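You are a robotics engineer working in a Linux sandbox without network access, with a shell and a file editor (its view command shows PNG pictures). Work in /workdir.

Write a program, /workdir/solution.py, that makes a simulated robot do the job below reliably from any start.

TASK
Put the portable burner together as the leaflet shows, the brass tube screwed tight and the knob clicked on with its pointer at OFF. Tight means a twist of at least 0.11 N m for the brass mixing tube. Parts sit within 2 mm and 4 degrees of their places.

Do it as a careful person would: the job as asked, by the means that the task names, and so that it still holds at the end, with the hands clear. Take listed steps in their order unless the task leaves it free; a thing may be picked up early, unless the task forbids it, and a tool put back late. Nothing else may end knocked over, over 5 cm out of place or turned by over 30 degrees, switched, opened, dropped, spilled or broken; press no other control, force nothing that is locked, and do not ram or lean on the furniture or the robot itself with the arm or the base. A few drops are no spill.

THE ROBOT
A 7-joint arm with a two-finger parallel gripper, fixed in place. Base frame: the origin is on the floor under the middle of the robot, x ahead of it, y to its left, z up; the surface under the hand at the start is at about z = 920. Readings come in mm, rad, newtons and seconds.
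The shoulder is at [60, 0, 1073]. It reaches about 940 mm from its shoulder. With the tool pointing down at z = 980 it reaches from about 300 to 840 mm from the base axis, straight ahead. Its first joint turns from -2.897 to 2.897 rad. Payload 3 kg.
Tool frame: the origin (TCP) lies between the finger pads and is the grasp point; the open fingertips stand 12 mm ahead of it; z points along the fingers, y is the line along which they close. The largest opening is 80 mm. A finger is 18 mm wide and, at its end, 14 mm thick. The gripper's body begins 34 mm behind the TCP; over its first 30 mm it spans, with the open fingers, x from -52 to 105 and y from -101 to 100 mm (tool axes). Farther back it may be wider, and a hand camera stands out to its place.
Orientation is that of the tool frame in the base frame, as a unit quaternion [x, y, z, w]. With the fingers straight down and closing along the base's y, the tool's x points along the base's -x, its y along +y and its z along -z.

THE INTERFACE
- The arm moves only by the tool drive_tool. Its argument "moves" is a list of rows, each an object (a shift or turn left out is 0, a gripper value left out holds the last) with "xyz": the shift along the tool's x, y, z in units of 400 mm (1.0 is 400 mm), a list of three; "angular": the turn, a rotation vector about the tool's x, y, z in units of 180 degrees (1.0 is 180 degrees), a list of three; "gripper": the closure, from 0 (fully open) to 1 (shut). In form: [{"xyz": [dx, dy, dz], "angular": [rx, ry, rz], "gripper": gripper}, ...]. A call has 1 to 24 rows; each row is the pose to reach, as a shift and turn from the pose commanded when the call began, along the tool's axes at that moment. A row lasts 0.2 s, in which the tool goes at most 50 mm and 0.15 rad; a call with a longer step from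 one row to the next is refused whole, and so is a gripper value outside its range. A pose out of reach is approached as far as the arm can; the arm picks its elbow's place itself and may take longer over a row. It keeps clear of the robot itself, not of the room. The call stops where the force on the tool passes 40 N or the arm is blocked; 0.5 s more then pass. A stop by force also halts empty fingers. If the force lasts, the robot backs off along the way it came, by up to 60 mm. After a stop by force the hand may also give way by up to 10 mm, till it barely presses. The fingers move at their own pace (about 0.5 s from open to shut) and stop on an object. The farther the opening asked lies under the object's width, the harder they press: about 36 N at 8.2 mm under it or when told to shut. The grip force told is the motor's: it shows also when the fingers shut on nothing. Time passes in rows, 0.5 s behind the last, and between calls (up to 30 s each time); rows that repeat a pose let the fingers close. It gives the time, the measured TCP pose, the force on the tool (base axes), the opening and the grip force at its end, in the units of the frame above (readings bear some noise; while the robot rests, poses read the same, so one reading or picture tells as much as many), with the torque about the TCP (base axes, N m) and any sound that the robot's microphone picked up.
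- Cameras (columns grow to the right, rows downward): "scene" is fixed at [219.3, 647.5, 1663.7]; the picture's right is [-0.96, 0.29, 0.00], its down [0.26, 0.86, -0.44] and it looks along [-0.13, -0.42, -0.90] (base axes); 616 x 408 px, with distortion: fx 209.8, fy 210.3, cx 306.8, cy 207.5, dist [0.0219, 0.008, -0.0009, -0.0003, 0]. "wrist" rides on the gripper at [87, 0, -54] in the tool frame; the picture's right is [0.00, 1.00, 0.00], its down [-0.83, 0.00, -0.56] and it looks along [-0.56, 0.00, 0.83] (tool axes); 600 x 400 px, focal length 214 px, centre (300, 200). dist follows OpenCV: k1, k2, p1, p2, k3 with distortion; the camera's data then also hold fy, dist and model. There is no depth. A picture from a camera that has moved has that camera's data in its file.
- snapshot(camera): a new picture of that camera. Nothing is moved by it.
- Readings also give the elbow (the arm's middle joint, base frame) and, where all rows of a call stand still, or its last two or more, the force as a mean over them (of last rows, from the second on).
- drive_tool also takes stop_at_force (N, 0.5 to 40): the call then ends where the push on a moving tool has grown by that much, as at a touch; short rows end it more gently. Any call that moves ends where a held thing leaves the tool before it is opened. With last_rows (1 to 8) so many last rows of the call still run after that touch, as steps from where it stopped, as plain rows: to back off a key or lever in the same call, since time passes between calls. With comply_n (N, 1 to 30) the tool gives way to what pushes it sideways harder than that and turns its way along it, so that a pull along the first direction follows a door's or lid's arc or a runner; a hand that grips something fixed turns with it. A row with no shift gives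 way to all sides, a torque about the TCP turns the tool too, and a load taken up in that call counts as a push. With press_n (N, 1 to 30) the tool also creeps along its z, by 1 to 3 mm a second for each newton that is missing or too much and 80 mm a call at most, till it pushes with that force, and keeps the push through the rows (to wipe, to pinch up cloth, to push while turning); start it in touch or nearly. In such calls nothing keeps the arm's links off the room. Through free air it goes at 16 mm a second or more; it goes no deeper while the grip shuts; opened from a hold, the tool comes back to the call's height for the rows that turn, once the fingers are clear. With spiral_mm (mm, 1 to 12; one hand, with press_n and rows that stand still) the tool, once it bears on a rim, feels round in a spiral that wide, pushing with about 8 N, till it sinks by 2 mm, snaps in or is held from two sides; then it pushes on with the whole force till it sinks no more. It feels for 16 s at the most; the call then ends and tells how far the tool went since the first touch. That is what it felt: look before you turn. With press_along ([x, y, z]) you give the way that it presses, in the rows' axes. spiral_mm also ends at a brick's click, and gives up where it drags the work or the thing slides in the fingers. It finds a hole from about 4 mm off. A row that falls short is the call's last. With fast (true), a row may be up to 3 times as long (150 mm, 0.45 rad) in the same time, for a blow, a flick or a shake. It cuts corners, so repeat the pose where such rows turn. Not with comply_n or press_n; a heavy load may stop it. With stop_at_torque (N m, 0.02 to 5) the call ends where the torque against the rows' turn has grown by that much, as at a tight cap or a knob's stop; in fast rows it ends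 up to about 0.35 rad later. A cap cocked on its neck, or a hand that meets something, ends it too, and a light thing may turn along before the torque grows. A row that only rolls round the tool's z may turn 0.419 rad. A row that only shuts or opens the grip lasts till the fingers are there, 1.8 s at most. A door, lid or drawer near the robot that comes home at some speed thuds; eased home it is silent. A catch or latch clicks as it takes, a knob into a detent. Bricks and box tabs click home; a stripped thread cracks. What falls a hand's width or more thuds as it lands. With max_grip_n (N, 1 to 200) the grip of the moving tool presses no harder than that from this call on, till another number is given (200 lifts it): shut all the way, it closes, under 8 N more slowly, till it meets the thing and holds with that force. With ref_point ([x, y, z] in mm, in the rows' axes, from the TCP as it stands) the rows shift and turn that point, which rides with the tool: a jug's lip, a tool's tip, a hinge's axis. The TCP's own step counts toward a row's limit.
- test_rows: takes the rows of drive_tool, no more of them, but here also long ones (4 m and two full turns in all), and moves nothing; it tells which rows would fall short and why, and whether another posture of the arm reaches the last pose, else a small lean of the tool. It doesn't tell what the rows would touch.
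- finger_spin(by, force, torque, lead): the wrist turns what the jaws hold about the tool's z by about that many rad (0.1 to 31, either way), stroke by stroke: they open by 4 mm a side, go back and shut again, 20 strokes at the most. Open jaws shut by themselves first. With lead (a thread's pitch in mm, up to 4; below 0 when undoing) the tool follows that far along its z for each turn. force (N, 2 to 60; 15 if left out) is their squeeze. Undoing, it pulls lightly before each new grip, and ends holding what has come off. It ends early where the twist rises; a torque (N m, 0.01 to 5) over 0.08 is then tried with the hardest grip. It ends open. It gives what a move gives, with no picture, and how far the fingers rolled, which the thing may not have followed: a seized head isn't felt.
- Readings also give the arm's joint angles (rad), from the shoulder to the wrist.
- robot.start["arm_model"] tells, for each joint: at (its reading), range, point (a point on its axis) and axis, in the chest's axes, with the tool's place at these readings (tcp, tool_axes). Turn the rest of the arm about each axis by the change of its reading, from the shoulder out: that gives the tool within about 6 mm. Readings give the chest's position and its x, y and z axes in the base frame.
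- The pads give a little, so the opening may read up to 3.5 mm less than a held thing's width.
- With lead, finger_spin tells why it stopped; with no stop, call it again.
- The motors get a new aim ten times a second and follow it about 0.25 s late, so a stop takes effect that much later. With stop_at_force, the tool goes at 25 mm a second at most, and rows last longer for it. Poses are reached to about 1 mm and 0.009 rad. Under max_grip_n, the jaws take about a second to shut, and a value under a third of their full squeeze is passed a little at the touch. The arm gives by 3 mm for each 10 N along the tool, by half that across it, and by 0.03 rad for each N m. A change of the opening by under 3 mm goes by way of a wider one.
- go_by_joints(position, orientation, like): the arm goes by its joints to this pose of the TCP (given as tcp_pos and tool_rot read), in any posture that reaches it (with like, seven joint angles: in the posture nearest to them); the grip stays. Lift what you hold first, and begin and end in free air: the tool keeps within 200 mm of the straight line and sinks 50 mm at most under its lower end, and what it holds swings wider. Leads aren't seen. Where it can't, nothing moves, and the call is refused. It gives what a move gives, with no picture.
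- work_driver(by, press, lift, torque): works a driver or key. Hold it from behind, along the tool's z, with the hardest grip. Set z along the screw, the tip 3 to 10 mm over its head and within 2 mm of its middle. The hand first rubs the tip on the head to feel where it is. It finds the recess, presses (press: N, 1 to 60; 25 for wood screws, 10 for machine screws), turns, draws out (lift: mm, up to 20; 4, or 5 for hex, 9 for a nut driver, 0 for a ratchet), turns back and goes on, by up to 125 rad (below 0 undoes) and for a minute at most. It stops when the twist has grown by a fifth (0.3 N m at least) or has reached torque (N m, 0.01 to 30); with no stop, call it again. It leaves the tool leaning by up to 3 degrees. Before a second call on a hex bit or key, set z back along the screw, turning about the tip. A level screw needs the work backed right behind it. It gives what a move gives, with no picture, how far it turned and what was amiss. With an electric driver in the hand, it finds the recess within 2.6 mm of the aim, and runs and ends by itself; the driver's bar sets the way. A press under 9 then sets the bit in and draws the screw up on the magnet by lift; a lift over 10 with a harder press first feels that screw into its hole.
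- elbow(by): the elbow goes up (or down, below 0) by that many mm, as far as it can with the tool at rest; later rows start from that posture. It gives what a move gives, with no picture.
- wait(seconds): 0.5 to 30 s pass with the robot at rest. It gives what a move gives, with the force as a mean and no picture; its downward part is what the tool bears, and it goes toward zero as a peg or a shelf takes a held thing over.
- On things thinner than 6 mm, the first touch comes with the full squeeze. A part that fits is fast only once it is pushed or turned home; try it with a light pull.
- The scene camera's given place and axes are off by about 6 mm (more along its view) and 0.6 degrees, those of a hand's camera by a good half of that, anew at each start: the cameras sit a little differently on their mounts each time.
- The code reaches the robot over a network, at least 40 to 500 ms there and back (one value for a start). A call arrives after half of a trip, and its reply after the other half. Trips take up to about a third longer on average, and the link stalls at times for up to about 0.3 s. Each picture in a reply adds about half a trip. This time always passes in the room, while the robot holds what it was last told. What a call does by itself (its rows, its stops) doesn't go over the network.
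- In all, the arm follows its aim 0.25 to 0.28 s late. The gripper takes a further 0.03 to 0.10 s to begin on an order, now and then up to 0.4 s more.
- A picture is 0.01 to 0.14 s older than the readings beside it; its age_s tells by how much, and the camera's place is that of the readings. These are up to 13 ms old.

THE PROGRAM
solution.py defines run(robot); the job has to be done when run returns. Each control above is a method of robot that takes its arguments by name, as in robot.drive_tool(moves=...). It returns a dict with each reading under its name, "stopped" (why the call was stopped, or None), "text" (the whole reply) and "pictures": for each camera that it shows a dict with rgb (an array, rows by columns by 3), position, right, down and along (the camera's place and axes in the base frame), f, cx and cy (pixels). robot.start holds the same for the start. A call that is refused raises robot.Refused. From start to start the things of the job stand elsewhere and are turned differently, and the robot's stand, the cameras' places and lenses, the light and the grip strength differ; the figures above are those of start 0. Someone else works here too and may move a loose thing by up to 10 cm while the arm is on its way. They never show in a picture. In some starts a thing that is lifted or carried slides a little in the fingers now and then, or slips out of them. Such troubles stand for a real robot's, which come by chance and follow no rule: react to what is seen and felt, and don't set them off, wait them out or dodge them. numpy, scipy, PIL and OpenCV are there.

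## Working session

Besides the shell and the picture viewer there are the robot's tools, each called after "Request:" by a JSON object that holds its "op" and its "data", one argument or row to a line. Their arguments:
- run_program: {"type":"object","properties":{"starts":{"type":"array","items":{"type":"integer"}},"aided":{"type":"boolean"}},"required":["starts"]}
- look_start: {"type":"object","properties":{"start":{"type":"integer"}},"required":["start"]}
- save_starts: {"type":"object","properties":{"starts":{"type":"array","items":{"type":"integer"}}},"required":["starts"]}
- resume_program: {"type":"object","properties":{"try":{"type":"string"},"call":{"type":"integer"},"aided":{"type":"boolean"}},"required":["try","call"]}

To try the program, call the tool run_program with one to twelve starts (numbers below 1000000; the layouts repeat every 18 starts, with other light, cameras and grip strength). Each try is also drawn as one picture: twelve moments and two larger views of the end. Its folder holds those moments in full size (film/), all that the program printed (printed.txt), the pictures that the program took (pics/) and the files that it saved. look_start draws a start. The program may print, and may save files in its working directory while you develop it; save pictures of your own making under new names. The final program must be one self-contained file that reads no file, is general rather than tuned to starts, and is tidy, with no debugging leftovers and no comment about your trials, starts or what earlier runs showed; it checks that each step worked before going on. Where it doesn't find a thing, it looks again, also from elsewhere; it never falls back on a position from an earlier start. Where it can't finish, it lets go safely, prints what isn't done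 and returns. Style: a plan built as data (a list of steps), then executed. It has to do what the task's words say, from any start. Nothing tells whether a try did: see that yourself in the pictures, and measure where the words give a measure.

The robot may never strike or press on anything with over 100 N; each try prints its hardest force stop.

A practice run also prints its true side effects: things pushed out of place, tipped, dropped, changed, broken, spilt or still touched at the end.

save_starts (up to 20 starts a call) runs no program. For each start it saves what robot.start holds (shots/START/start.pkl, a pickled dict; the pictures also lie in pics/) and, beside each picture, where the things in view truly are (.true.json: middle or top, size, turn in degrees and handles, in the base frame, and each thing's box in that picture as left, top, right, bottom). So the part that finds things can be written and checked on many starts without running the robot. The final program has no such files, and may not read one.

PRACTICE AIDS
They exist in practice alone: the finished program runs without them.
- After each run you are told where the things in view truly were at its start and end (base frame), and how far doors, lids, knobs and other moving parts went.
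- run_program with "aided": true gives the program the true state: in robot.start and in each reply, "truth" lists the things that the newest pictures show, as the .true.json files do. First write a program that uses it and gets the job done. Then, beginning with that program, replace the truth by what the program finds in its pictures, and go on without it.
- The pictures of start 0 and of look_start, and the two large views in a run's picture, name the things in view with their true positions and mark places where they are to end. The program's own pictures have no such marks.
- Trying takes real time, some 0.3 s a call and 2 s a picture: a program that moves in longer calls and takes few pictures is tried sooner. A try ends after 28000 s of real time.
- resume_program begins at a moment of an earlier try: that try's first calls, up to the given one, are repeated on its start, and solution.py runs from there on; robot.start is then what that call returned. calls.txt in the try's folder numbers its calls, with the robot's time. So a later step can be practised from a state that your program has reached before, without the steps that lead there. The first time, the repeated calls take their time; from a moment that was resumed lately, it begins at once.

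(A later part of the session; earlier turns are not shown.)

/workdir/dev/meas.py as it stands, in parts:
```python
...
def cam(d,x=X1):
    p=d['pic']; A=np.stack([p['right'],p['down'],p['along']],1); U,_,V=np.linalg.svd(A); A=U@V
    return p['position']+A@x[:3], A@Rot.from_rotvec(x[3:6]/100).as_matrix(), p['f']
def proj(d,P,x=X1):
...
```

View /workdir/v/a.png

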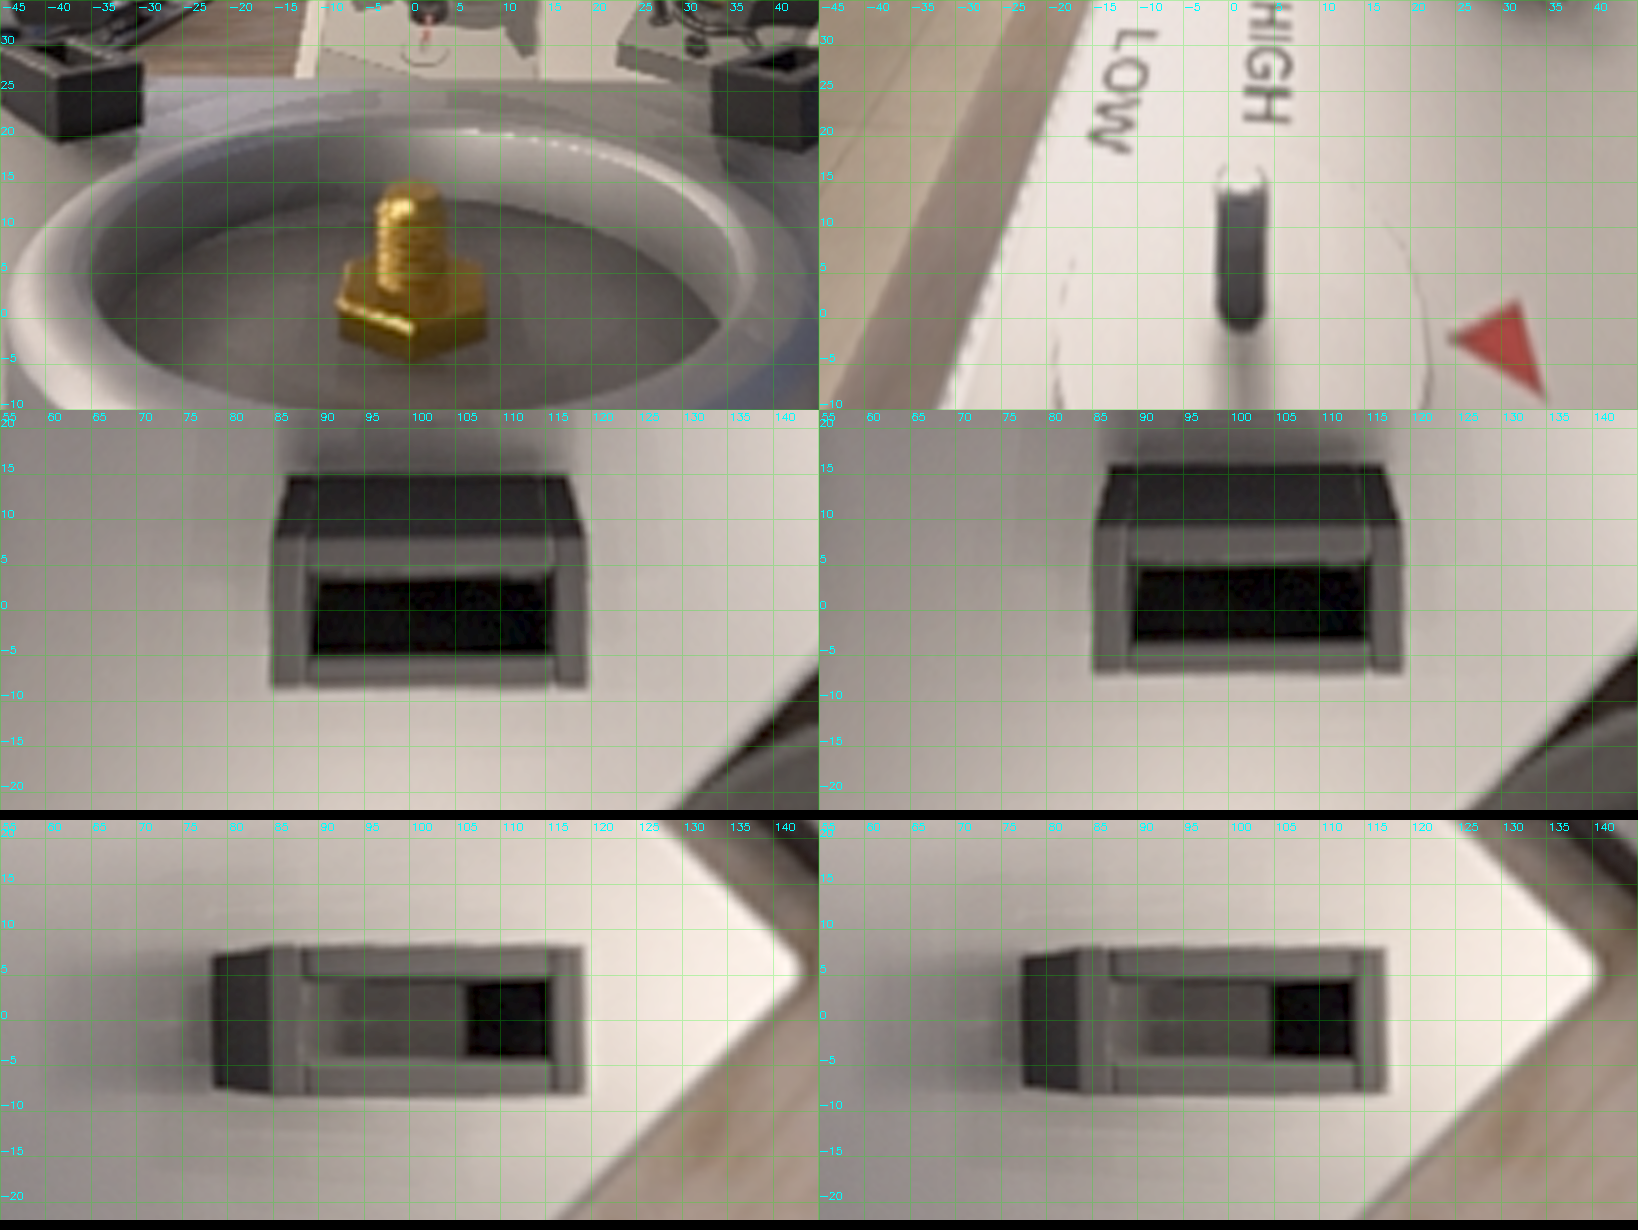

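View /workdir/v/b.png

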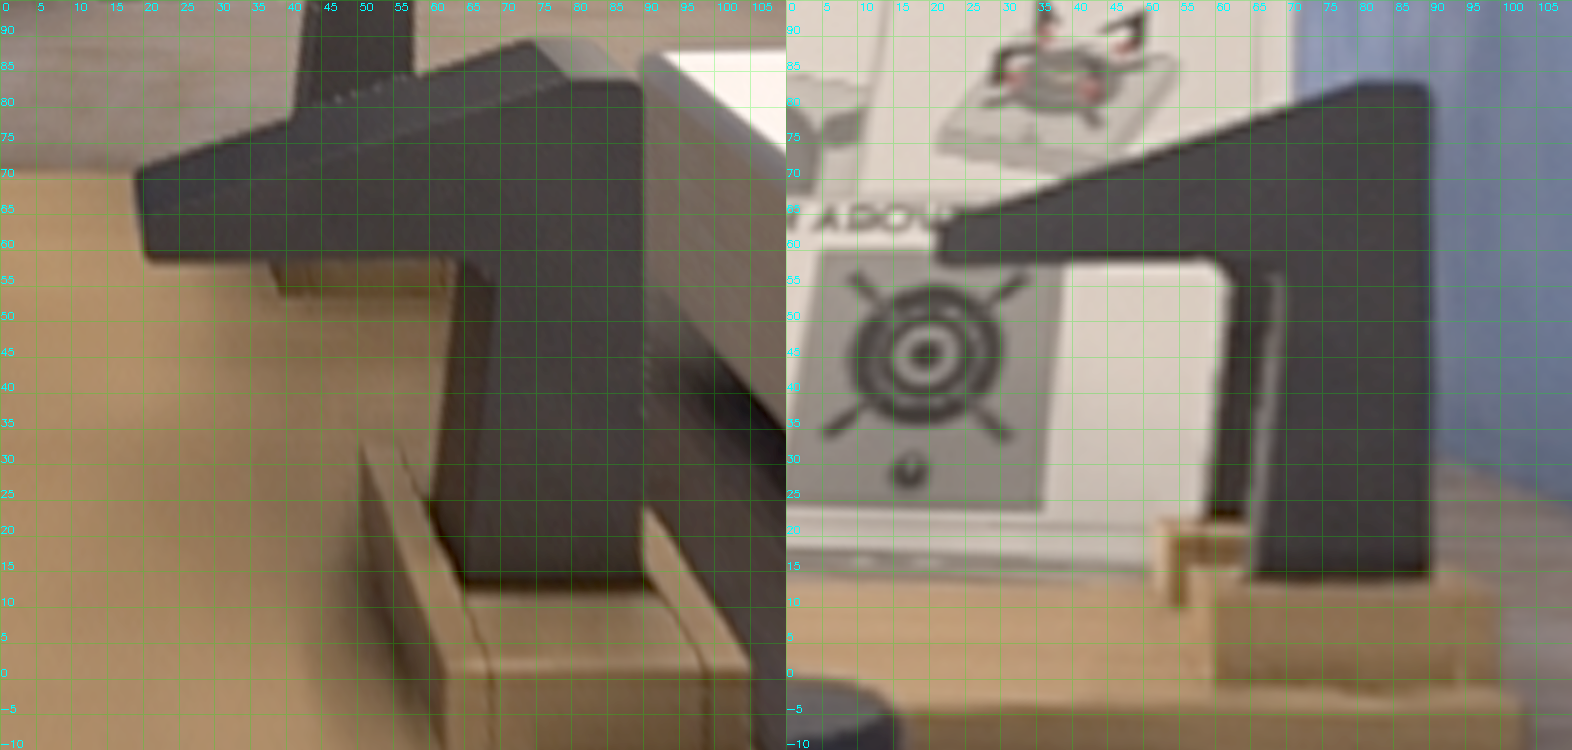

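```bash
mkdir -p /workdir/src; cd /workdir; cat > src/00_head.py <<'EOF'
"""Puts the portable burner together as its leaflet shows.

Every part is found by fitting its outline to the hand camera's pictures, is
measured again in the fingers, set down by feel and checked in its place.
Lengths are in mm, angles in degrees, poses are 4 x 4 matrices.
"""
from dataclasses import dataclass

import cv2
import numpy as np
from scipy import ndimage
from scipy.optimize import least_squares
from scipy.spatial.transform import Rotation


# ---------------------------------------------------------------- poses

def pose(xyz=(0, 0, 0), turn=(0, 0, 0)):
    """A shift and a rotation vector in degrees, as a matrix."""
    T = np.eye(4)
    T[:3, :3] = Rotation.from_rotvec(np.radians(turn)).as_matrix()
    T[:3, 3] = xyz
    return T


def flat(x, y, z, yaw=0.0):
    return pose((x, y, z), (0, 0, yaw))


def inv(T):
    return np.linalg.inv(T)


def apply(T, points):
    return np.asarray(points, float) @ T[:3, :3].T + T[:3, 3]


def turn_of(T):
    return np.degrees(Rotation.from_matrix(T[:3, :3]).as_rotvec())


def yaw_of(T):
    return np.degrees(np.arctan2(T[1, 0], T[0, 0]))


def tilt_of(T):
    return np.degrees(np.arccos(np.clip(T[2, 2], -1, 1)))


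def wrap(angle):
    return (angle + 180) % 360 - 180


def unit(v):
    v = np.asarray(v, float)
    return v / np.maximum(np.linalg.norm(v, axis=-1, keepdims=True), 1e-9)


def heading(angle):
    a = np.radians(angle)
    return np.stack([np.cos(a), np.sin(a), 0 * a], -1)


def shifted(T, by):
    return pose(by) @ T


def apart(A, B):
    """The level distance between two poses."""
    return np.linalg.norm(A[:2, 3] - B[:2, 3])


EOF
cat > src/10_solids.py <<'EOF'
# ---------------------------------------------------------------- shapes

class Spun:
    """A closed (radius, height) outline spun about z; a paint for each of its sides."""

    def __init__(self, outline, paint, at=np.eye(4)):
        self.a = np.array(outline, float)
        self.b = np.roll(self.a, -1, 0)
        self.paints = np.broadcast_to(paint, len(self.a))
        self.at = at

    def hit(self, eye, rays):
        """How far each ray goes till it meets the solid, and the paint there."""
        far = np.full((len(self.a), len(rays)), np.inf)
        for k, ((r0, z0), (r1, z1)) in enumerate(zip(self.a, self.b)):
            if z0 == z1:
                t = (z0 - eye[2]) / rays[:, 2]
                r = np.linalg.norm(eye[:2] + t[:, None] * rays[:, :2], axis=1)
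                far[k] = np.where(((r - r0) * (r - r1) <= 0) & (t > 0), t, np.inf)
            elif r0 or r1:
                slope = (r1 - r0) / (z1 - z0)
                r, dr = r0 + slope * (eye[2] - z0), slope * rays[:, 2]
                a = (rays[:, :2] ** 2).sum(1) - dr ** 2
                b = rays[:, :2] @ eye[:2] - r * dr
                root = np.sqrt(b * b - a * (eye[:2] @ eye[:2] - r * r))
                for t in ((-b - root) / a, (-b + root) / a):
                    z = eye[2] + t * rays[:, 2]
                    far[k] = np.where(((z - z0) * (z - z1) <= 0) & (t > 0) & (t < far[k]), t, far[k])
        return far.min(0), self.paints[far.argmin(0)]

    def edges(self, eye, spacing):
        """Points and directions along its rims and along its sides as the eye sees them."""
        points, along = [], []
        for (r0, z0), (r1, z1) in zip(self.a, self.b):
            if r0 > 0:
                angles = np.linspace(0, 360, int(np.clip(2 * np.pi * r0 / spacing, 16, 120)), endpoint=False)
                points.append(r0 * heading(angles) + (0, 0, z0))
                along.append(heading(angles + 90))
            if r0 == r1 and 0 < r0 < np.hypot(*eye[:2]) and z1 - z0 > 2:
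                heights = np.arange(z0 + 1, z1 - 0.5, spacing)
                for side in (-1, 1):
                    angle = np.arctan2(eye[1], eye[0]) + side * np.arccos(r0 / np.hypot(*eye[:2]))
                    points.append(r0 * heading(np.degrees(angle)) + np.outer(heights, (0, 0, 1)))
                    along.append(np.tile((0.0, 0, 1), (len(heights), 1)))
        return np.concatenate(points), np.concatenate(along)


class Plate:
    """A closed (x, z) outline, drawn out along y to the given thickness."""

    def __init__(self, outline, thick, paint, at=np.eye(4)):
        self.a = np.array(outline, float)
        self.b = np.roll(self.a, -1, 0)
        self.half, self.paint, self.at = thick / 2, paint, at

    def hit(self, eye, rays):
        far = np.full(len(rays), np.inf)
        t_face = (np.copysign(self.half, eye[1]) - eye[1]) / rays[:, 1]
        x, z = eye[0] + t_face * rays[:, 0], eye[2] + t_face * rays[:, 2]
        on_face = np.zeros(len(rays), bool)
        for (x0, z0), (x1, z1) in zip(self.a, self.b):
            on_face ^= ((z0 > z) != (z1 > z)) & (x < x0 + (z - z0) * (x1 - x0) / (z1 - z0))
            cross = rays[:, 0] * (z1 - z0) - rays[:, 2] * (x1 - x0)
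            t = ((x0 - eye[0]) * (z1 - z0) - (z0 - eye[2]) * (x1 - x0)) / cross
            s = ((x0 - eye[0]) * rays[:, 2] - (z0 - eye[2]) * rays[:, 0]) / cross
            met = (s >= 0) & (s <= 1) & (t > 0) & (t < far) & (abs(eye[1] + t * rays[:, 1]) <= self.half)
            far = np.where(met, t, far)
        far = np.where(on_face & (t_face > 0) & (t_face < far), t_face, far)
        return far, np.full(len(rays), self.paint)

    def edges(self, eye, spacing):
        lines = []
        for (x0, z0), (x1, z1) in zip(self.a, self.b):
            h = self.half
            lines += [((x0, y, z0), (x1, y, z1)) for y in (-h, h)] + [((x0, -h, z0), (x0, h, z0))]
        points, along = [np.zeros((0, 3))], [np.zeros((0, 3))]
        for start, end in np.array(lines):
            length = np.linalg.norm(end - start)
            if length > 2.5:
                n = int(np.clip(length / spacing, 1, 30))
                share = 0.5 + (np.arange(n) + 0.5 - n / 2) / n * (length - 2) / length
                points.append(start + np.outer(share, end - start))
                along.append(np.tile(unit(end - start), (n, 1)))
        return np.concatenate(points), np.concatenate(along)


def block(x0, x1, thick, z0, z1, paint, at=np.eye(4)):
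    return Plate([(x0, z0), (x1, z0), (x1, z1), (x0, z1)], thick, paint, at)


def disc(radius, z0, z1, paint, at=np.eye(4)):
    return Spun([(0, z0), (radius, z0), (radius, z1), (0, z1)], paint, at)


def cast(eye, rays, bodies):
    """For each ray: the distance to the first thing met, its paint and its index in bodies."""
    far = np.full(len(rays), np.inf)
    paint, owner = np.full(len(rays), COUNTER), np.full(len(rays), -1)
    with np.errstate(all="ignore"):
        for k, (shape, T) in enumerate(bodies):
            for solid in shape:
                back = inv(T @ solid.at)
                t, p = solid.hit(apply(back, eye), rays @ back[:3, :3].T)
                nearer = t < far
                far[nearer], paint[nearer], owner[nearer] = t[nearer], p[nearer], k
    return far, paint, owner


EOF
cat > src/05_paint.py <<'EOF'
# ---------------------------------------------------------------- paints

COUNTER, IRON, BRASS, STEEL, RIM, SHADE, WOOD, WHITE, RED, HIDDEN = range(10)

GREY, YELLOWNESS, REDNESS = (0.33, 0.34, 0.33), (0.25, 0.15, -1.0), (0.6, -0.6, -0.4)


def contrast_table():
    """For two paints: the mix of red, green and blue that is higher on the first than on the second."""
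    table = np.zeros((HIDDEN + 1, HIDDEN + 1, 3))
    pairs = [(p, IRON, GREY) for p in (COUNTER, STEEL, RIM, WHITE)]
    pairs += [(BRASS, p, YELLOWNESS) for p in (COUNTER, STEEL, RIM, SHADE)]
    pairs += [(BRASS, IRON, (0.8, 0.3, -0.5)), (WOOD, IRON, (0.7, 0.3, 0)), (WOOD, COUNTER, (0.8, 0.2, -1.0)),
              (RIM, SHADE, GREY), (RIM, COUNTER, (-0.3, 0.2, 0.8)), (RED, STEEL, REDNESS)]
    for high, low, mix in pairs:
        table[high, low], table[low, high] = mix, np.negative(mix)
    return table


CONTRAST = contrast_table()


EOF
cat > src/20_vision.py <<'EOF'
# ---------------------------------------------------------------- fitting outlines to pictures

class View:
    """One picture with its camera; for the hand's camera also with the tool's pose and opening."""

    def __init__(self, picture, mount=np.eye(4), gap=None):
        self.rgb = np.asarray(picture["rgb"], np.float32)
        left, _, right = np.linalg.svd(np.stack([picture[k] for k in ("right", "down", "along")], 1))
        self.given = pose(picture["position"])
        self.given[:3, :3] = left @ right
        self.camera = self.given @ mount
        self.focal = np.array([picture["f"], picture.get("fy", picture["f"])])
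        self.centre = np.array([picture["cx"], picture["cy"]]) - 0.5
        self.dist = picture.get("dist")
        self.tool = self.given @ inv(CAMERA_ON_TOOL)
        self.own = [] if gap is None else [(gripper_shape(gap), self.tool)]

    @property
    def eye(self):
        return self.camera[:3, 3]

    def pixels(self, points, camera=None):
        q = apply(inv(self.camera if camera is None else camera), points)
        xy = q[..., :2] / np.maximum(q[..., 2:], 1.0)
        if self.dist is not None:
            k1, k2, p1, p2, k3 = self.dist
            x, y = xy[..., 0], xy[..., 1]
            r = np.minimum(x * x + y * y, 4.0)
            grow = 1 + r * (k1 + r * (k2 + r * k3))
            xy = np.stack([x * grow + 2 * p1 * x * y + p2 * (r + 2 * x * x),
                           y * grow + p1 * (r + 2 * y * y) + 2 * p2 * x * y], -1)
        return xy * self.focal + self.centre

    def within(self, pixels, margin=3):
        return ((pixels > margin) & (pixels < np.array(self.rgb.shape[1::-1]) - 1 - margin)).all(-1)

    def colours(self, pixels, image=None):
        image = self.rgb if image is None else image
        at = np.clip(pixels, -9, 9999).reshape(-1, 2).astype(np.float32)
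        count = len(at)
        at = np.resize(at, (count // 1024 + 1, 1024, 2))
        found = cv2.remap(image, at, None, cv2.INTER_LINEAR, borderMode=cv2.BORDER_REPLICATE)
        return found.reshape(-1, *image.shape[2:])[:count].reshape(pixels.shape[:-1] + image.shape[2:])


class Outline:
    """Those edges of a body that show in a view as a change of paint."""

    def __init__(self, view, shape, T, others=(), spacing=2.0):
        self.view = view
        points, along = [], []
        for solid in shape:
            p, a = solid.edges(apply(inv(T @ solid.at), view.eye), spacing)
            points.append(apply(solid.at, p))
            along.append(a @ solid.at[:3, :3].T)
        points, along = np.concatenate(points), np.concatenate(along)
        sight = apply(T, points) - view.eye
        depth = np.linalg.norm(sight, axis=1)
        across = unit(np.cross(sight, along @ T[:3, :3].T)) * (depth / view.focal[0])[:, None]
        bodies = [(shape, T)] + list(others) + view.own
        rays = unit(np.concatenate([sight + k * across for k in (0.15, -0.15, 2.2, -2.2)]))
        far, paint, owner = (a.reshape(4, -1) for a in cast(view.eye, rays, bodies))
        first = far[:2].argmin(0), np.arange(len(points))
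        mix = CONTRAST[paint[0], paint[1]]
        keep = (owner[first] == 0) & (abs(far[first] - depth) < 4) & mix.any(1)
        keep &= (paint[0] == paint[2]) & (paint[1] == paint[3]) & view.within(view.pixels(sight + view.eye), 5)
        self.points, self.along, self.mix = points[keep], along[keep], mix[keep]
        self.across = across[keep] @ T[:3, :3]

    def search(self, T, reach, camera=None):
        """Looks across each edge for its step in colour, up to reach pixels away."""
        at = self.view.pixels(apply(T, self.points), camera)
        along = unit(self.view.pixels(apply(T, self.points + 0.1 * self.along), camera) - at)
        normal = along[:, ::-1] * (1, -1)
        side = self.view.pixels(apply(T, self.points + self.across), camera) - at
        self.normal = normal * np.sign((side * normal).sum(1))[:, None]
        steps = np.arange(-reach - 2, reach + 2.1, 0.5)
        line = at[:, None] + steps[:, None] * self.normal[:, None]
        colour = sum(self.view.colours(line + k * along[:, None]) for k in (-1, 0, 1)) / 3
        rise = 2 * ndimage.gaussian_filter1d((colour * self.mix[:, None]).sum(2), 1.2, order=1, mode="nearest")
        peak = (rise >= np.roll(rise, 1, 1)) & (rise >= np.roll(rise, -1, 1)) & (abs(steps) <= reach)
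        best = np.clip((peak * rise * np.exp(-0.5 * (steps / reach) ** 2)).argmax(1), 1, len(steps) - 2)
        rows = np.arange(len(at))
        before, top, after = (rise[rows, best + k] for k in (-1, 0, 1))
        self.strength = np.where(peak[rows, best], top, 0) / (20 + colour[rows, best].mean(1))
        offset = steps[best] + 0.25 * np.clip((before - after) / np.minimum(before - 2 * top + after, -1e-6), -2, 2)
        self.found = at + offset[:, None] * self.normal
        self.weight = np.clip((self.strength - 0.015) / 0.08, 0, 1)

    def misses(self, T, camera=None):
        return ((self.view.pixels(apply(T, self.points), camera) - self.found) * self.normal).sum(1)


@dataclass
class Fit:
    pose: np.ndarray
    share: float      # of the edge points, the share that lies on a step in colour
    count: int        # how many edge points showed
    mount: np.ndarray


def fit(views, shape, T, slack, others=(), reaches=(8, 4, 2, 2), mount_slack=None):
    """Fits a body's pose to the views.

    slack is how far each of its three shifts and turns may be off, along its own axes (0: it is known).
    With mount_slack, the camera's seat on the hand is fitted as well.
    """
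    slack = np.concatenate([slack, np.zeros(6) if mount_slack is None else mount_slack])
    free = slack > 0

    def unpack(x):
        full = np.zeros(12)
        full[free] = x * slack[free]
        return T @ pose(full[:3], full[3:6]), pose(full[6:9], full[9:])

    def misses(x):
        body, mount = unpack(x)
        return np.concatenate([o.misses(body, o.view.camera @ mount) for o in outlines])

    x, outlines = np.zeros(free.sum()), []
    for k, reach in enumerate(reaches):
        body, mount = unpack(x)
        if k % 2 == 0:
            outlines = [o for o in (Outline(v, shape, body, others) for v in views) if len(o.points)]
            if not outlines:
                return Fit(T, 0.0, 0, np.eye(4))
        for o in outlines:
            o.search(body, reach, o.view.camera @ mount)
        weight = np.concatenate([o.weight for o in outlines])
        for scale in (reach / 2, reach / 3, reach / 4, reach / 5):
            r = misses(x)
            J = np.stack([misses(x + 0.01 * e) - r for e in np.eye(len(x))], 1) / 0.01
            w = weight / (1 + (r / scale) ** 2) ** 2
            x = x - np.linalg.solve(J.T @ (J * w[:, None]) + np.eye(len(x)), J.T @ (w * r) + x)
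    body, mount = unpack(x)
    good = (abs(misses(x)) < 0.9) & (weight > 0.15)
    return Fit(body, good.mean(), len(good), mount)


EOF
cat > src/15_models.py <<'EOF'
# ---------------------------------------------------------------- the hand and the parts

CAMERA_ON_TOOL = pose((86.45, 0, -53.8), (0, -34.2, 0)) @ pose(turn=(0, 0, 90))


def gripper_shape(gap):
    """What the hand hides in its own camera's pictures, with a little to spare."""
    finger = [(-1, 13), (15.5, 13), (17, -6), (28, -22), (28, -36), (12, -36), (10, -20), (-1, -7)]
    finger = np.add(finger, (gap / 2, 0))
    return [Plate(finger, 22, HIDDEN, flat(0, 0, 0, side)) for side in (90, -90)] + [
        block(-30, 24, 220, -100, -31, HIDDEN)]


TABLE_Z = 920.0
CASE_HEIGHT = 58.0
SLOT_RADIUS, SLOT_ANGLES = 101.6, (45, 135, 225, 315)
STEM = flat(0, -120, 0, 90)

EOF
cat > dev/lib.py <<'EOF'
import glob,pickle,sys
for f in sorted(glob.glob('/workdir/src/*.py')): exec(compile(open(f).read(),f,'exec'))
from PIL import Image
np.set_printoptions(suppress=True,linewidth=200,precision=2)
def load(f): return pickle.load(open(f,'rb'))
def overlay(view,items,scale=4,pad=25,others=(),box=None,gamma=1.3):
    """items: (shape,T)"""
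    os_=[]
    for k,(shape,T) in enumerate(items):
        o=Outline(view,shape,T,list(others)+[b for j,b in enumerate(items) if j!=k])
        if len(o.points): o.search(T,2); os_.append((o,view.pixels(apply(T,o.points)),o.misses(T)))
    if box is None:
        if os_:
            P=np.concatenate([p for o,p,m in os_]); box=np.r_[np.maximum(P.min(0)-pad,0),P.max(0)+pad].astype(int)
        else: box=(0,0,600,400)
    im=view.rgb[box[1]:box[3],box[0]:box[2]]; im=(255*(im/255)**(1/gamma)).astype('u1')
    if scale>20: scale=scale/max(im.shape[:2])
    im=cv2.resize(im,None,fx=scale,fy=scale,interpolation=cv2.INTER_CUBIC)
    for o,p,m in os_:
        for q,w,e in zip(p,o.weight,m):
            c=(0,255,0) if w>.15 and abs(e)<.9 else (255,0,0)
            cv2.circle(im,tuple(((q-box[:2]+.5)*scale-.5).round().astype(int).tolist()),1,c,-1)
    return im
def save(ims,out='/workdir/v/a.png',cols=2):
    h=max(i.shape[0] for i in ims); w=max(i.shape[1] for i in ims)
    W=np.zeros((h*((len(ims)+cols-1)//cols),w*cols,3),'u1')
    for k,i in enumerate(ims): W[(k//cols)*h:(k//cols)*h+i.shape[0],(k%cols)*w:(k%cols)*w+i.shape[1]]=i
    Image.fromarray(W).save(out)
def snaps(run): return {'_'.join(f.split('/')[-1].split('_')[2:])[:-4]:load(f) for f in sorted(glob.glob(f'/workdir/runs/{run}*/snap*.pkl'))}
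def dimfit(views,make,d0,T,slack,others=(),mount_slack=np.zeros(6),dslack=1.0,iters=4):
    """fit dims too (dev only). make(d)->shape with the same topology"""
    d=np.array(d0,float); slack=np.r_[slack,mount_slack]; free=slack>0; x=np.zeros(free.sum()); dslack=np.broadcast_to(dslack,len(d))
    def unpack(x):
        full=np.zeros(12); full[free]=x*slack[free]; return T@pose(full[:3],full[3:6]),pose(full[6:9],full[9:])
    for it in range(iters):
        reach=(5,3,2,2,2,2,2)[it]
        body,mount=unpack(x); os_=[]; D=[]
        for v in views:
            old=v.camera; v.camera=old@mount
            o=Outline(v,make(d),body,others); 
            if len(o.points):
                o.search(body,reach)
                # derivative of points wrt dims by nearest edge points
                def pts(dd):
                    P=[]
                    for s in make(dd): P.append(apply(s.at,s.edges(apply(inv(body@s.at),v.eye),2.0)[0]))
                    return np.concatenate(P)
                from scipy.spatial import cKDTree
                G=[]
                for k in range(len(d)):
                    e=np.eye(len(d))[k]*1e-4; P=pts(d+e); dist,i=cKDTree(P).query(o.points); g=(P[i]-o.points)/1e-4; g[dist>1e-3]=0; G.append(g)
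                os_.append(o); D.append(np.array(G))
            v.camera=old
        P0=[o.points.copy() for o in os_]
        def res(y):
            body,mount=unpack(y[:len(x)]); out=[]
            for o,G,P in zip(os_,D,P0):
                o.points=P+np.einsum('k,kij->ij',y[len(x):],G); out.append(o.misses(body,o.view.camera@mount)*np.sqrt(o.weight))
            return np.concatenate(out+[y[:len(x)]*.5,(d+y[len(x):]-d0)/dslack*.5])
        r=least_squares(res,np.r_[x,0*d],loss='cauchy',f_scale=reach/5)
        x=r.x[:len(x)]; d=d+r.x[len(x):]
    body,mount=unpack(x)
    print('dims',d,'pos',body[:3,3],'yaw %.2f tilt %.2f'%(yaw_of(body),tilt_of(body)),'mount',mount[:3,3],turn_of(mount),'med',np.median(abs(r.fun)).round(3),len(r.fun))
    return d,body,mount
EOF
cat > /tmp/m3.py <<'EOF'
exec(open('/workdir/dev/lib.py').read())
S=snaps('006')
v=View(S['c0']['pic']); print(v.tool[:3,3],S['c0']['p'],turn_of(inv(v.tool)@np.block([[S['c0']['R'],np.zeros((3,1))],[np.zeros(3),1]])))
M0=pose((0.19,1.97,-0.63),np.degrees([.0009,-.0041,-.001]))
views=[View(S[f'c{k}']['pic'],M0,80) for k in range(12)]
def make(d):
    r0,r1,w,h,ty0,ty1,tw,hr,hh,sr,sh=d
    s=[block(r0,r1,w,0,h,IRON,flat(0,0,0,a)) for a in SLOT_ANGLES]
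    s.append(Plate([(0,ty0),(tw,ty1),(-tw,ty1)],0.2,RED,pose((0,0,.2),(-90,0,0))))
    s.append(Plate([(hr*np.cos(a),hr*np.sin(a)) for a in np.radians(np.arange(30,390,60))],hh,BRASS,pose((0,0,hh/2),(-90,0,0))))
    s.append(disc(sr,0,sh,BRASS))
    return s
T=flat(458,33.9,978,-91.6)
body=[block(-116,116,254,-58,0,STEEL,flat(0,-20,0)),Spun([(31,0),(38,0),(38,12),(31,12)],STEEL)]
d,T,m=dimfit(views,make,[84.5,118.5,16.4,12,-96,-88,4.5,8,3,3.8,14],T,[2,2,2,0,0,2],[(body,T)],mount_slack=[3,3,3,.5,.5,.5],iters=5)
M=M0@m; print('mount',M[:3,3],turn_of(M)); pickle.dump((M,T),open('/tmp/M1.pkl','wb'))
views=[View(S[f'c{k}']['pic'],M,80) for k in range(12)]
for v in views:
    f=fit([v],make(d),T,[2,2,0,0,0,1],[(body,T)]); print(f.pose[:3,3]-T[:3,3],(yaw_of(f.pose)-yaw_of(T)).round(2),round(f.share,2),f.count)
save([overlay(v,[(make(d),T)],800,others=[(body,T)]) for v in (views[0],views[2],views[3],views[7])])
EOF
time python3 /tmp/m3.py
```

```text
[ 479.51   33.76 1097.96] [ 479.5   33.9 1097.8] [-0.02 -0.04  0.09]
dims [ 84.81 119.34  16.56  12.55 -96.08 -87.37   4.48   8.67   3.5    3.36  12.76] pos [457.56  33.4  978.66] yaw -91.63 tilt 0.00 mount [-0.1   0.19 -0.13] [0.05 0.02 0.05] med 0.17 2108
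mount [ 0.1   2.16 -0.76] [ 0.1  -0.21 -0.  ]
[-0.12  0.05  0.  ] 0.07 1.0 229
[0.02 0.1  0.  ] 0.01 0.98 172
[-0.04 -0.06  0.  ] 0.03 0.98 246
[-0.09  0.08  0.  ] 0.03 0.99 146
[-0.04  0.05  0.  ] 0.01 1.0 240
[0.09 0.27 0.  ] 0.05 0.99 177
[ 0.08 -0.11  0.  ] -0.01 0.99 178
[-0.04  0.01  0.  ] -0.01 0.99 148
[-0.01 -0.12  0.  ] -0.04 0.83 162
[0.03 0.04 0.  ] -0.05 0.97 120
[-0.09 -0.16  0.  ] 0.01 1.0 62
[0.03 0.03 0.  ] -0.01 0.74 86
real	0m13.813s
user	0m14.383s
sys	0m0.416s
```

View /workdir/v/a.png

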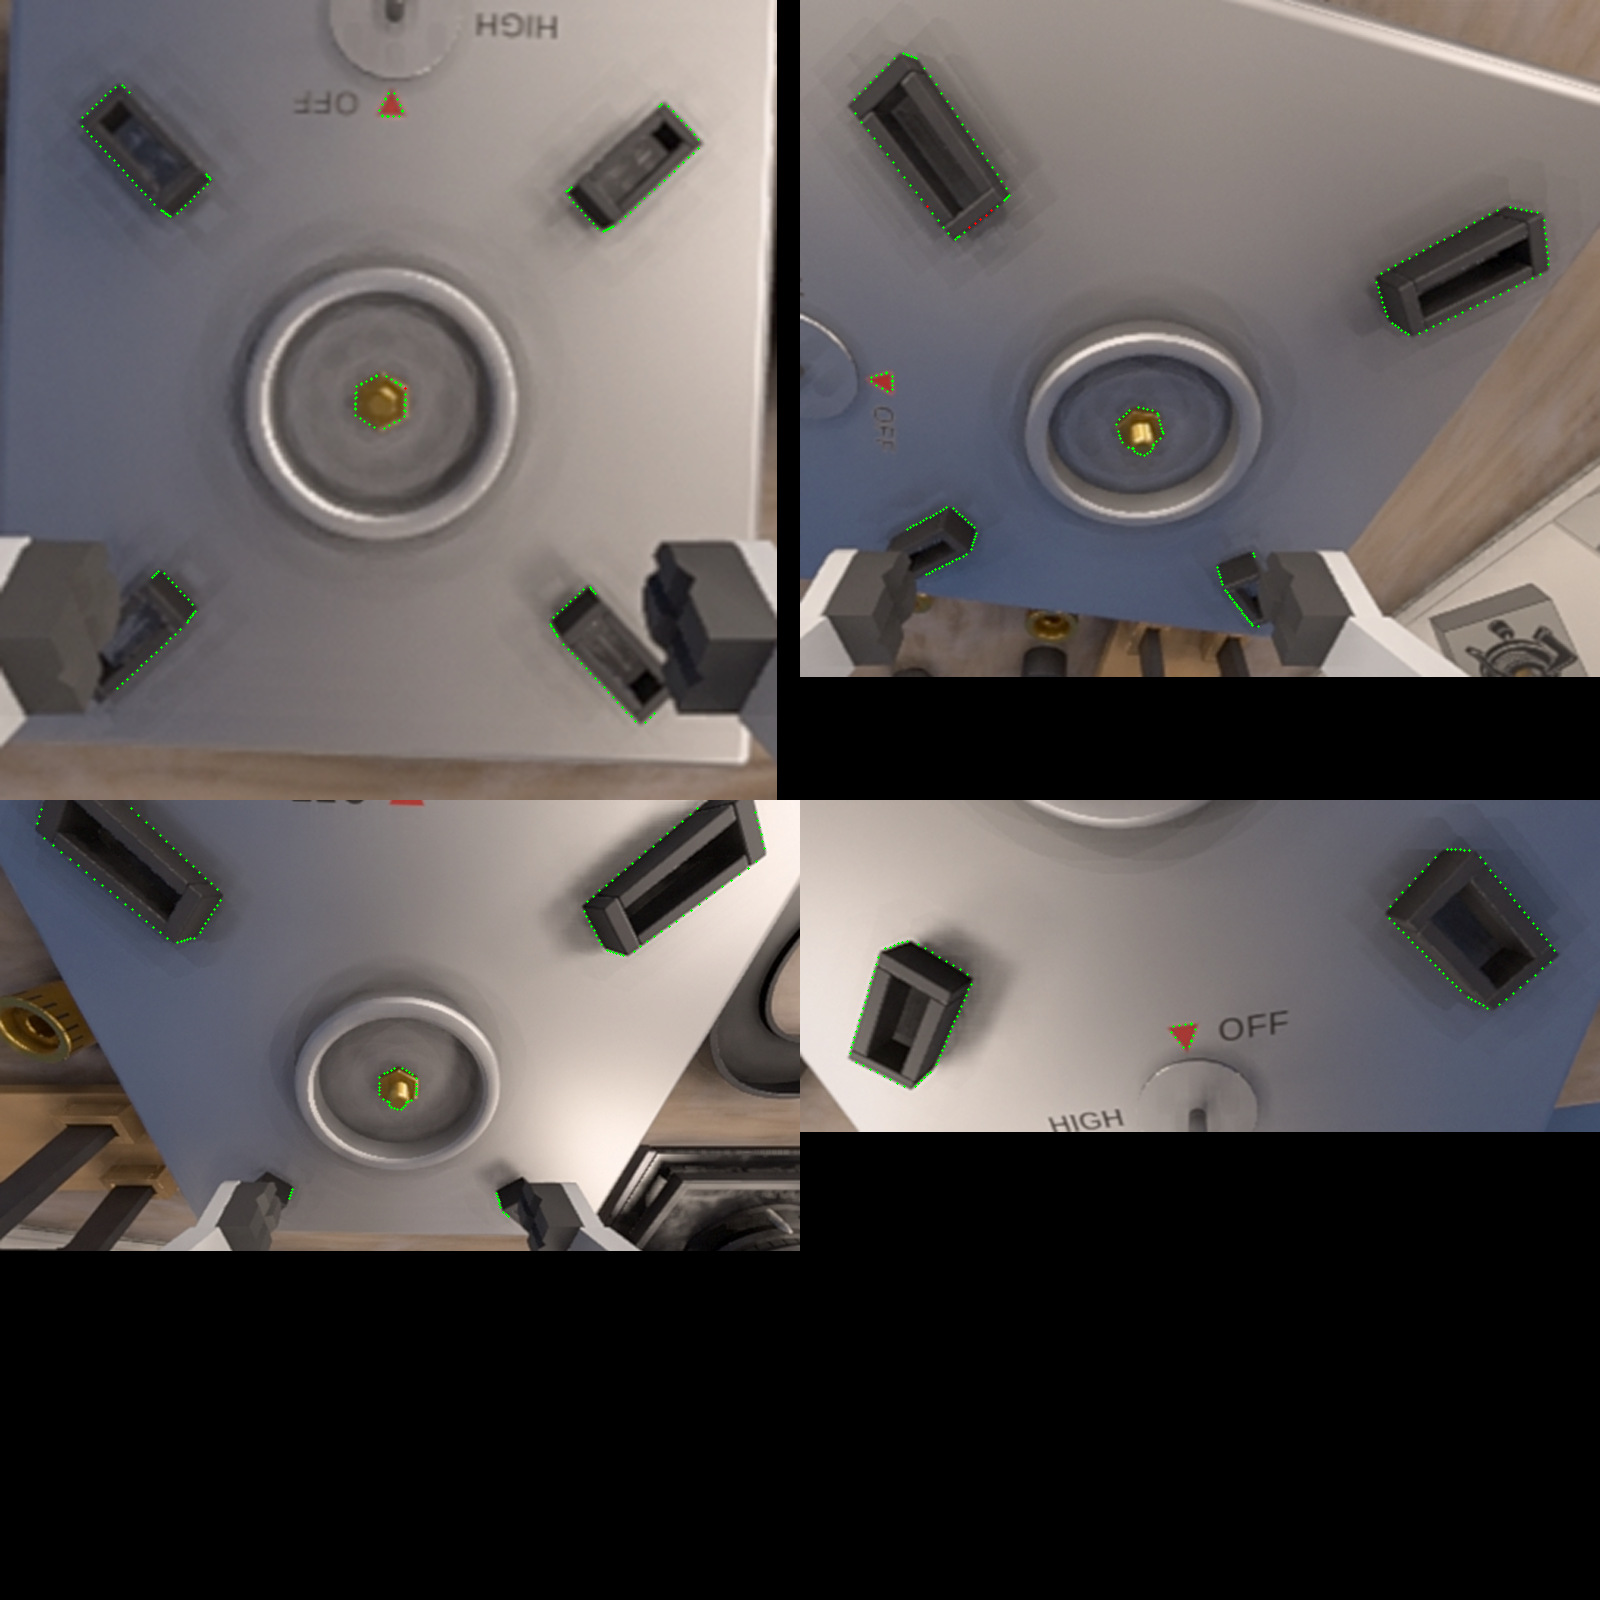

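```bash
cd /workdir; cat > /tmp/m4.py <<'EOF'
exec(open('/workdir/dev/lib.py').read())
S=snaps('006');S4=snaps('004')
M,TC=pickle.load(open('/tmp/M1.pkl','rb'))
V=lambda s,*ks:[View(s[k]['pic'],M,80) for k in ks]
ims=[]
def go(name,views,make,d0,T,slack=[3,3,0,0,0,0],show=(0,1,2),others=()):
    print(name); T=fit(views,make(d0),T,slack,others).pose
    d,T,_=dimfit(views,make,d0,T,slack,others,iters=5,dslack=2)
    for k in show: ims.append(overlay(views[k],[(make(d),T)],560,pad=8,gamma=1.6,others=others))
go('drip',V(S,'drip','drip2','c0')+V(S4,'drip_top','drip_obl'),lambda d:[Spun([(d[0],0),(d[1],0),(d[2],d[3]),(d[2]-3,d[3]),(d[1]-3,3),(d[0]+2,3),(d[0]+2,d[4]),(d[0],d[4])],IRON)],[39,74,76,16,5],flat(419,264,920))
go('lcrown',V(S,'lcrown','lcrown2','capring2')+V(S4,'lcrown_top','lcrown_obl'),lambda d:[Spun([(d[0],0),(30,0),(30,d[5]),(d[3],d[5]),(d[3],d[4]),(d[2],d[4]),(d[2],13),(d[1],13),(d[1],d[6]),(d[0],d[6])],[SHADE,SHADE,SHADE,SHADE,RIM,SHADE,SHADE,SHADE,RIM,SHADE])],[28,33,43,48,24,6,24],flat(428,441,920),show=(0,1,3))
go('capring',V(S,'capring','capring2')+V(S4,'capring_top','capring_obl'),lambda d:[Spun([(d[0],d[1]),(35,d[1]),(35,0),(d[5],0),(d[5],d[1]),(d[2],d[1]),(d[2],d[3]),(d[2]-2,d[4]),(d[0],d[4])],IRON)],[29,6,49,12,14,42],flat(431,574,920),show=(0,1,3))
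save(ims,cols=3); ims=[]
go('scap',V(S,'scap','rest2','rest3')+V(S4,'scap_top','small_obl'),lambda d:[Spun([(0,0),(11,0),(11,d[0]),(d[1],d[0]),(d[1],d[2]),(d[1]-1.5,d[3]),(0,d[3])],IRON)],[6,19,13.5,15],flat(351,-272,920),show=(0,3,4))
go('knob',V(S,'scap','rest2','rest3')+V(S4,'knob_top','small_obl','rest_obl'),lambda d:[Spun([(0,0),(d[0],0),(d[0],d[1]),(d[0]-1.5,d[2]),(0,d[2])],IRON),block(d[3],d[4],d[5],21.9,22.3,WHITE)],[18,20,21.7,0,16.5,5],flat(451,-230,920,28),[3,3,0,0,0,5],show=(0,3,5))
go('scrown',V(S,'scap','rest2','rest3','c6')+V(S4,'scrown_top','rest_top'),lambda d:[disc(d[0],0,d[1],BRASS)],[17,28],flat(446,-144,920),show=(0,1,4),others=[([block(-120,120,262,-58,0,HIDDEN,flat(0,-20,0))],TC)])
go('tube',V(S,'rest2','rest3')+V(S4,'tube_top','small_obl'),lambda d:[Spun([(0,0),(d[0],0),(d[0],d[1]),(d[0]-1.5,d[2]),(0,d[2])],BRASS)],[11,26.5,28],flat(361,-135,920),show=(0,2,3))
save(ims,'/workdir/v/b.png',cols=3)
EOF
time python3 /tmp/m4.py
```

```text
drip
dims [41.7  75.73 76.24 15.55  7.48] pos [419.   263.47 920.  ] yaw 0.00 tilt 0.00 mount [0. 0. 0.] [0. 0. 0.] med 0.315 1152
lcrown
dims [28.37 33.24 43.55 47.95 24.22  6.   24.24] pos [428.06 440.45 920.  ] yaw 0.00 tilt 0.00 mount [0. 0. 0.] [0. 0. 0.] med 0.256 1668
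capring
dims [28.63  6.81 48.89 12.54 14.26 39.66] pos [431.52 573.99 920.  ] yaw 0.00 tilt 0.00 mount [0. 0. 0.] [0. 0. 0.] med 0.18 834
scap
dims [ 6.89 18.85 13.63 15.42] pos [ 350.53 -272.13  920.  ] yaw 0.00 tilt 0.00 mount [0. 0. 0.] [0. 0. 0.] med 0.203 355
knob
dims [17.65 20.4  21.87  0.2  16.14  4.75] pos [ 450.83 -230.02  920.  ] yaw 27.46 tilt 0.00 mount [0. 0. 0.] [0. 0. 0.] med 0.22 545
scrown
dims [17.01 29.23] pos [ 447.38 -142.54  920.  ] yaw 0.00 tilt 0.00 mount [0. 0. 0.] [0. 0. 0.] med 0.315 339
tube
dims [10.51 10.74 30.03] pos [ 361.46 -135.65  920.  ] yaw 0.00 tilt 0.00 mount [0. 0. 0.] [0. 0. 0.] med 0.403 164
real	0m11.164s
user	0m11.854s
sys	0m0.230s
```

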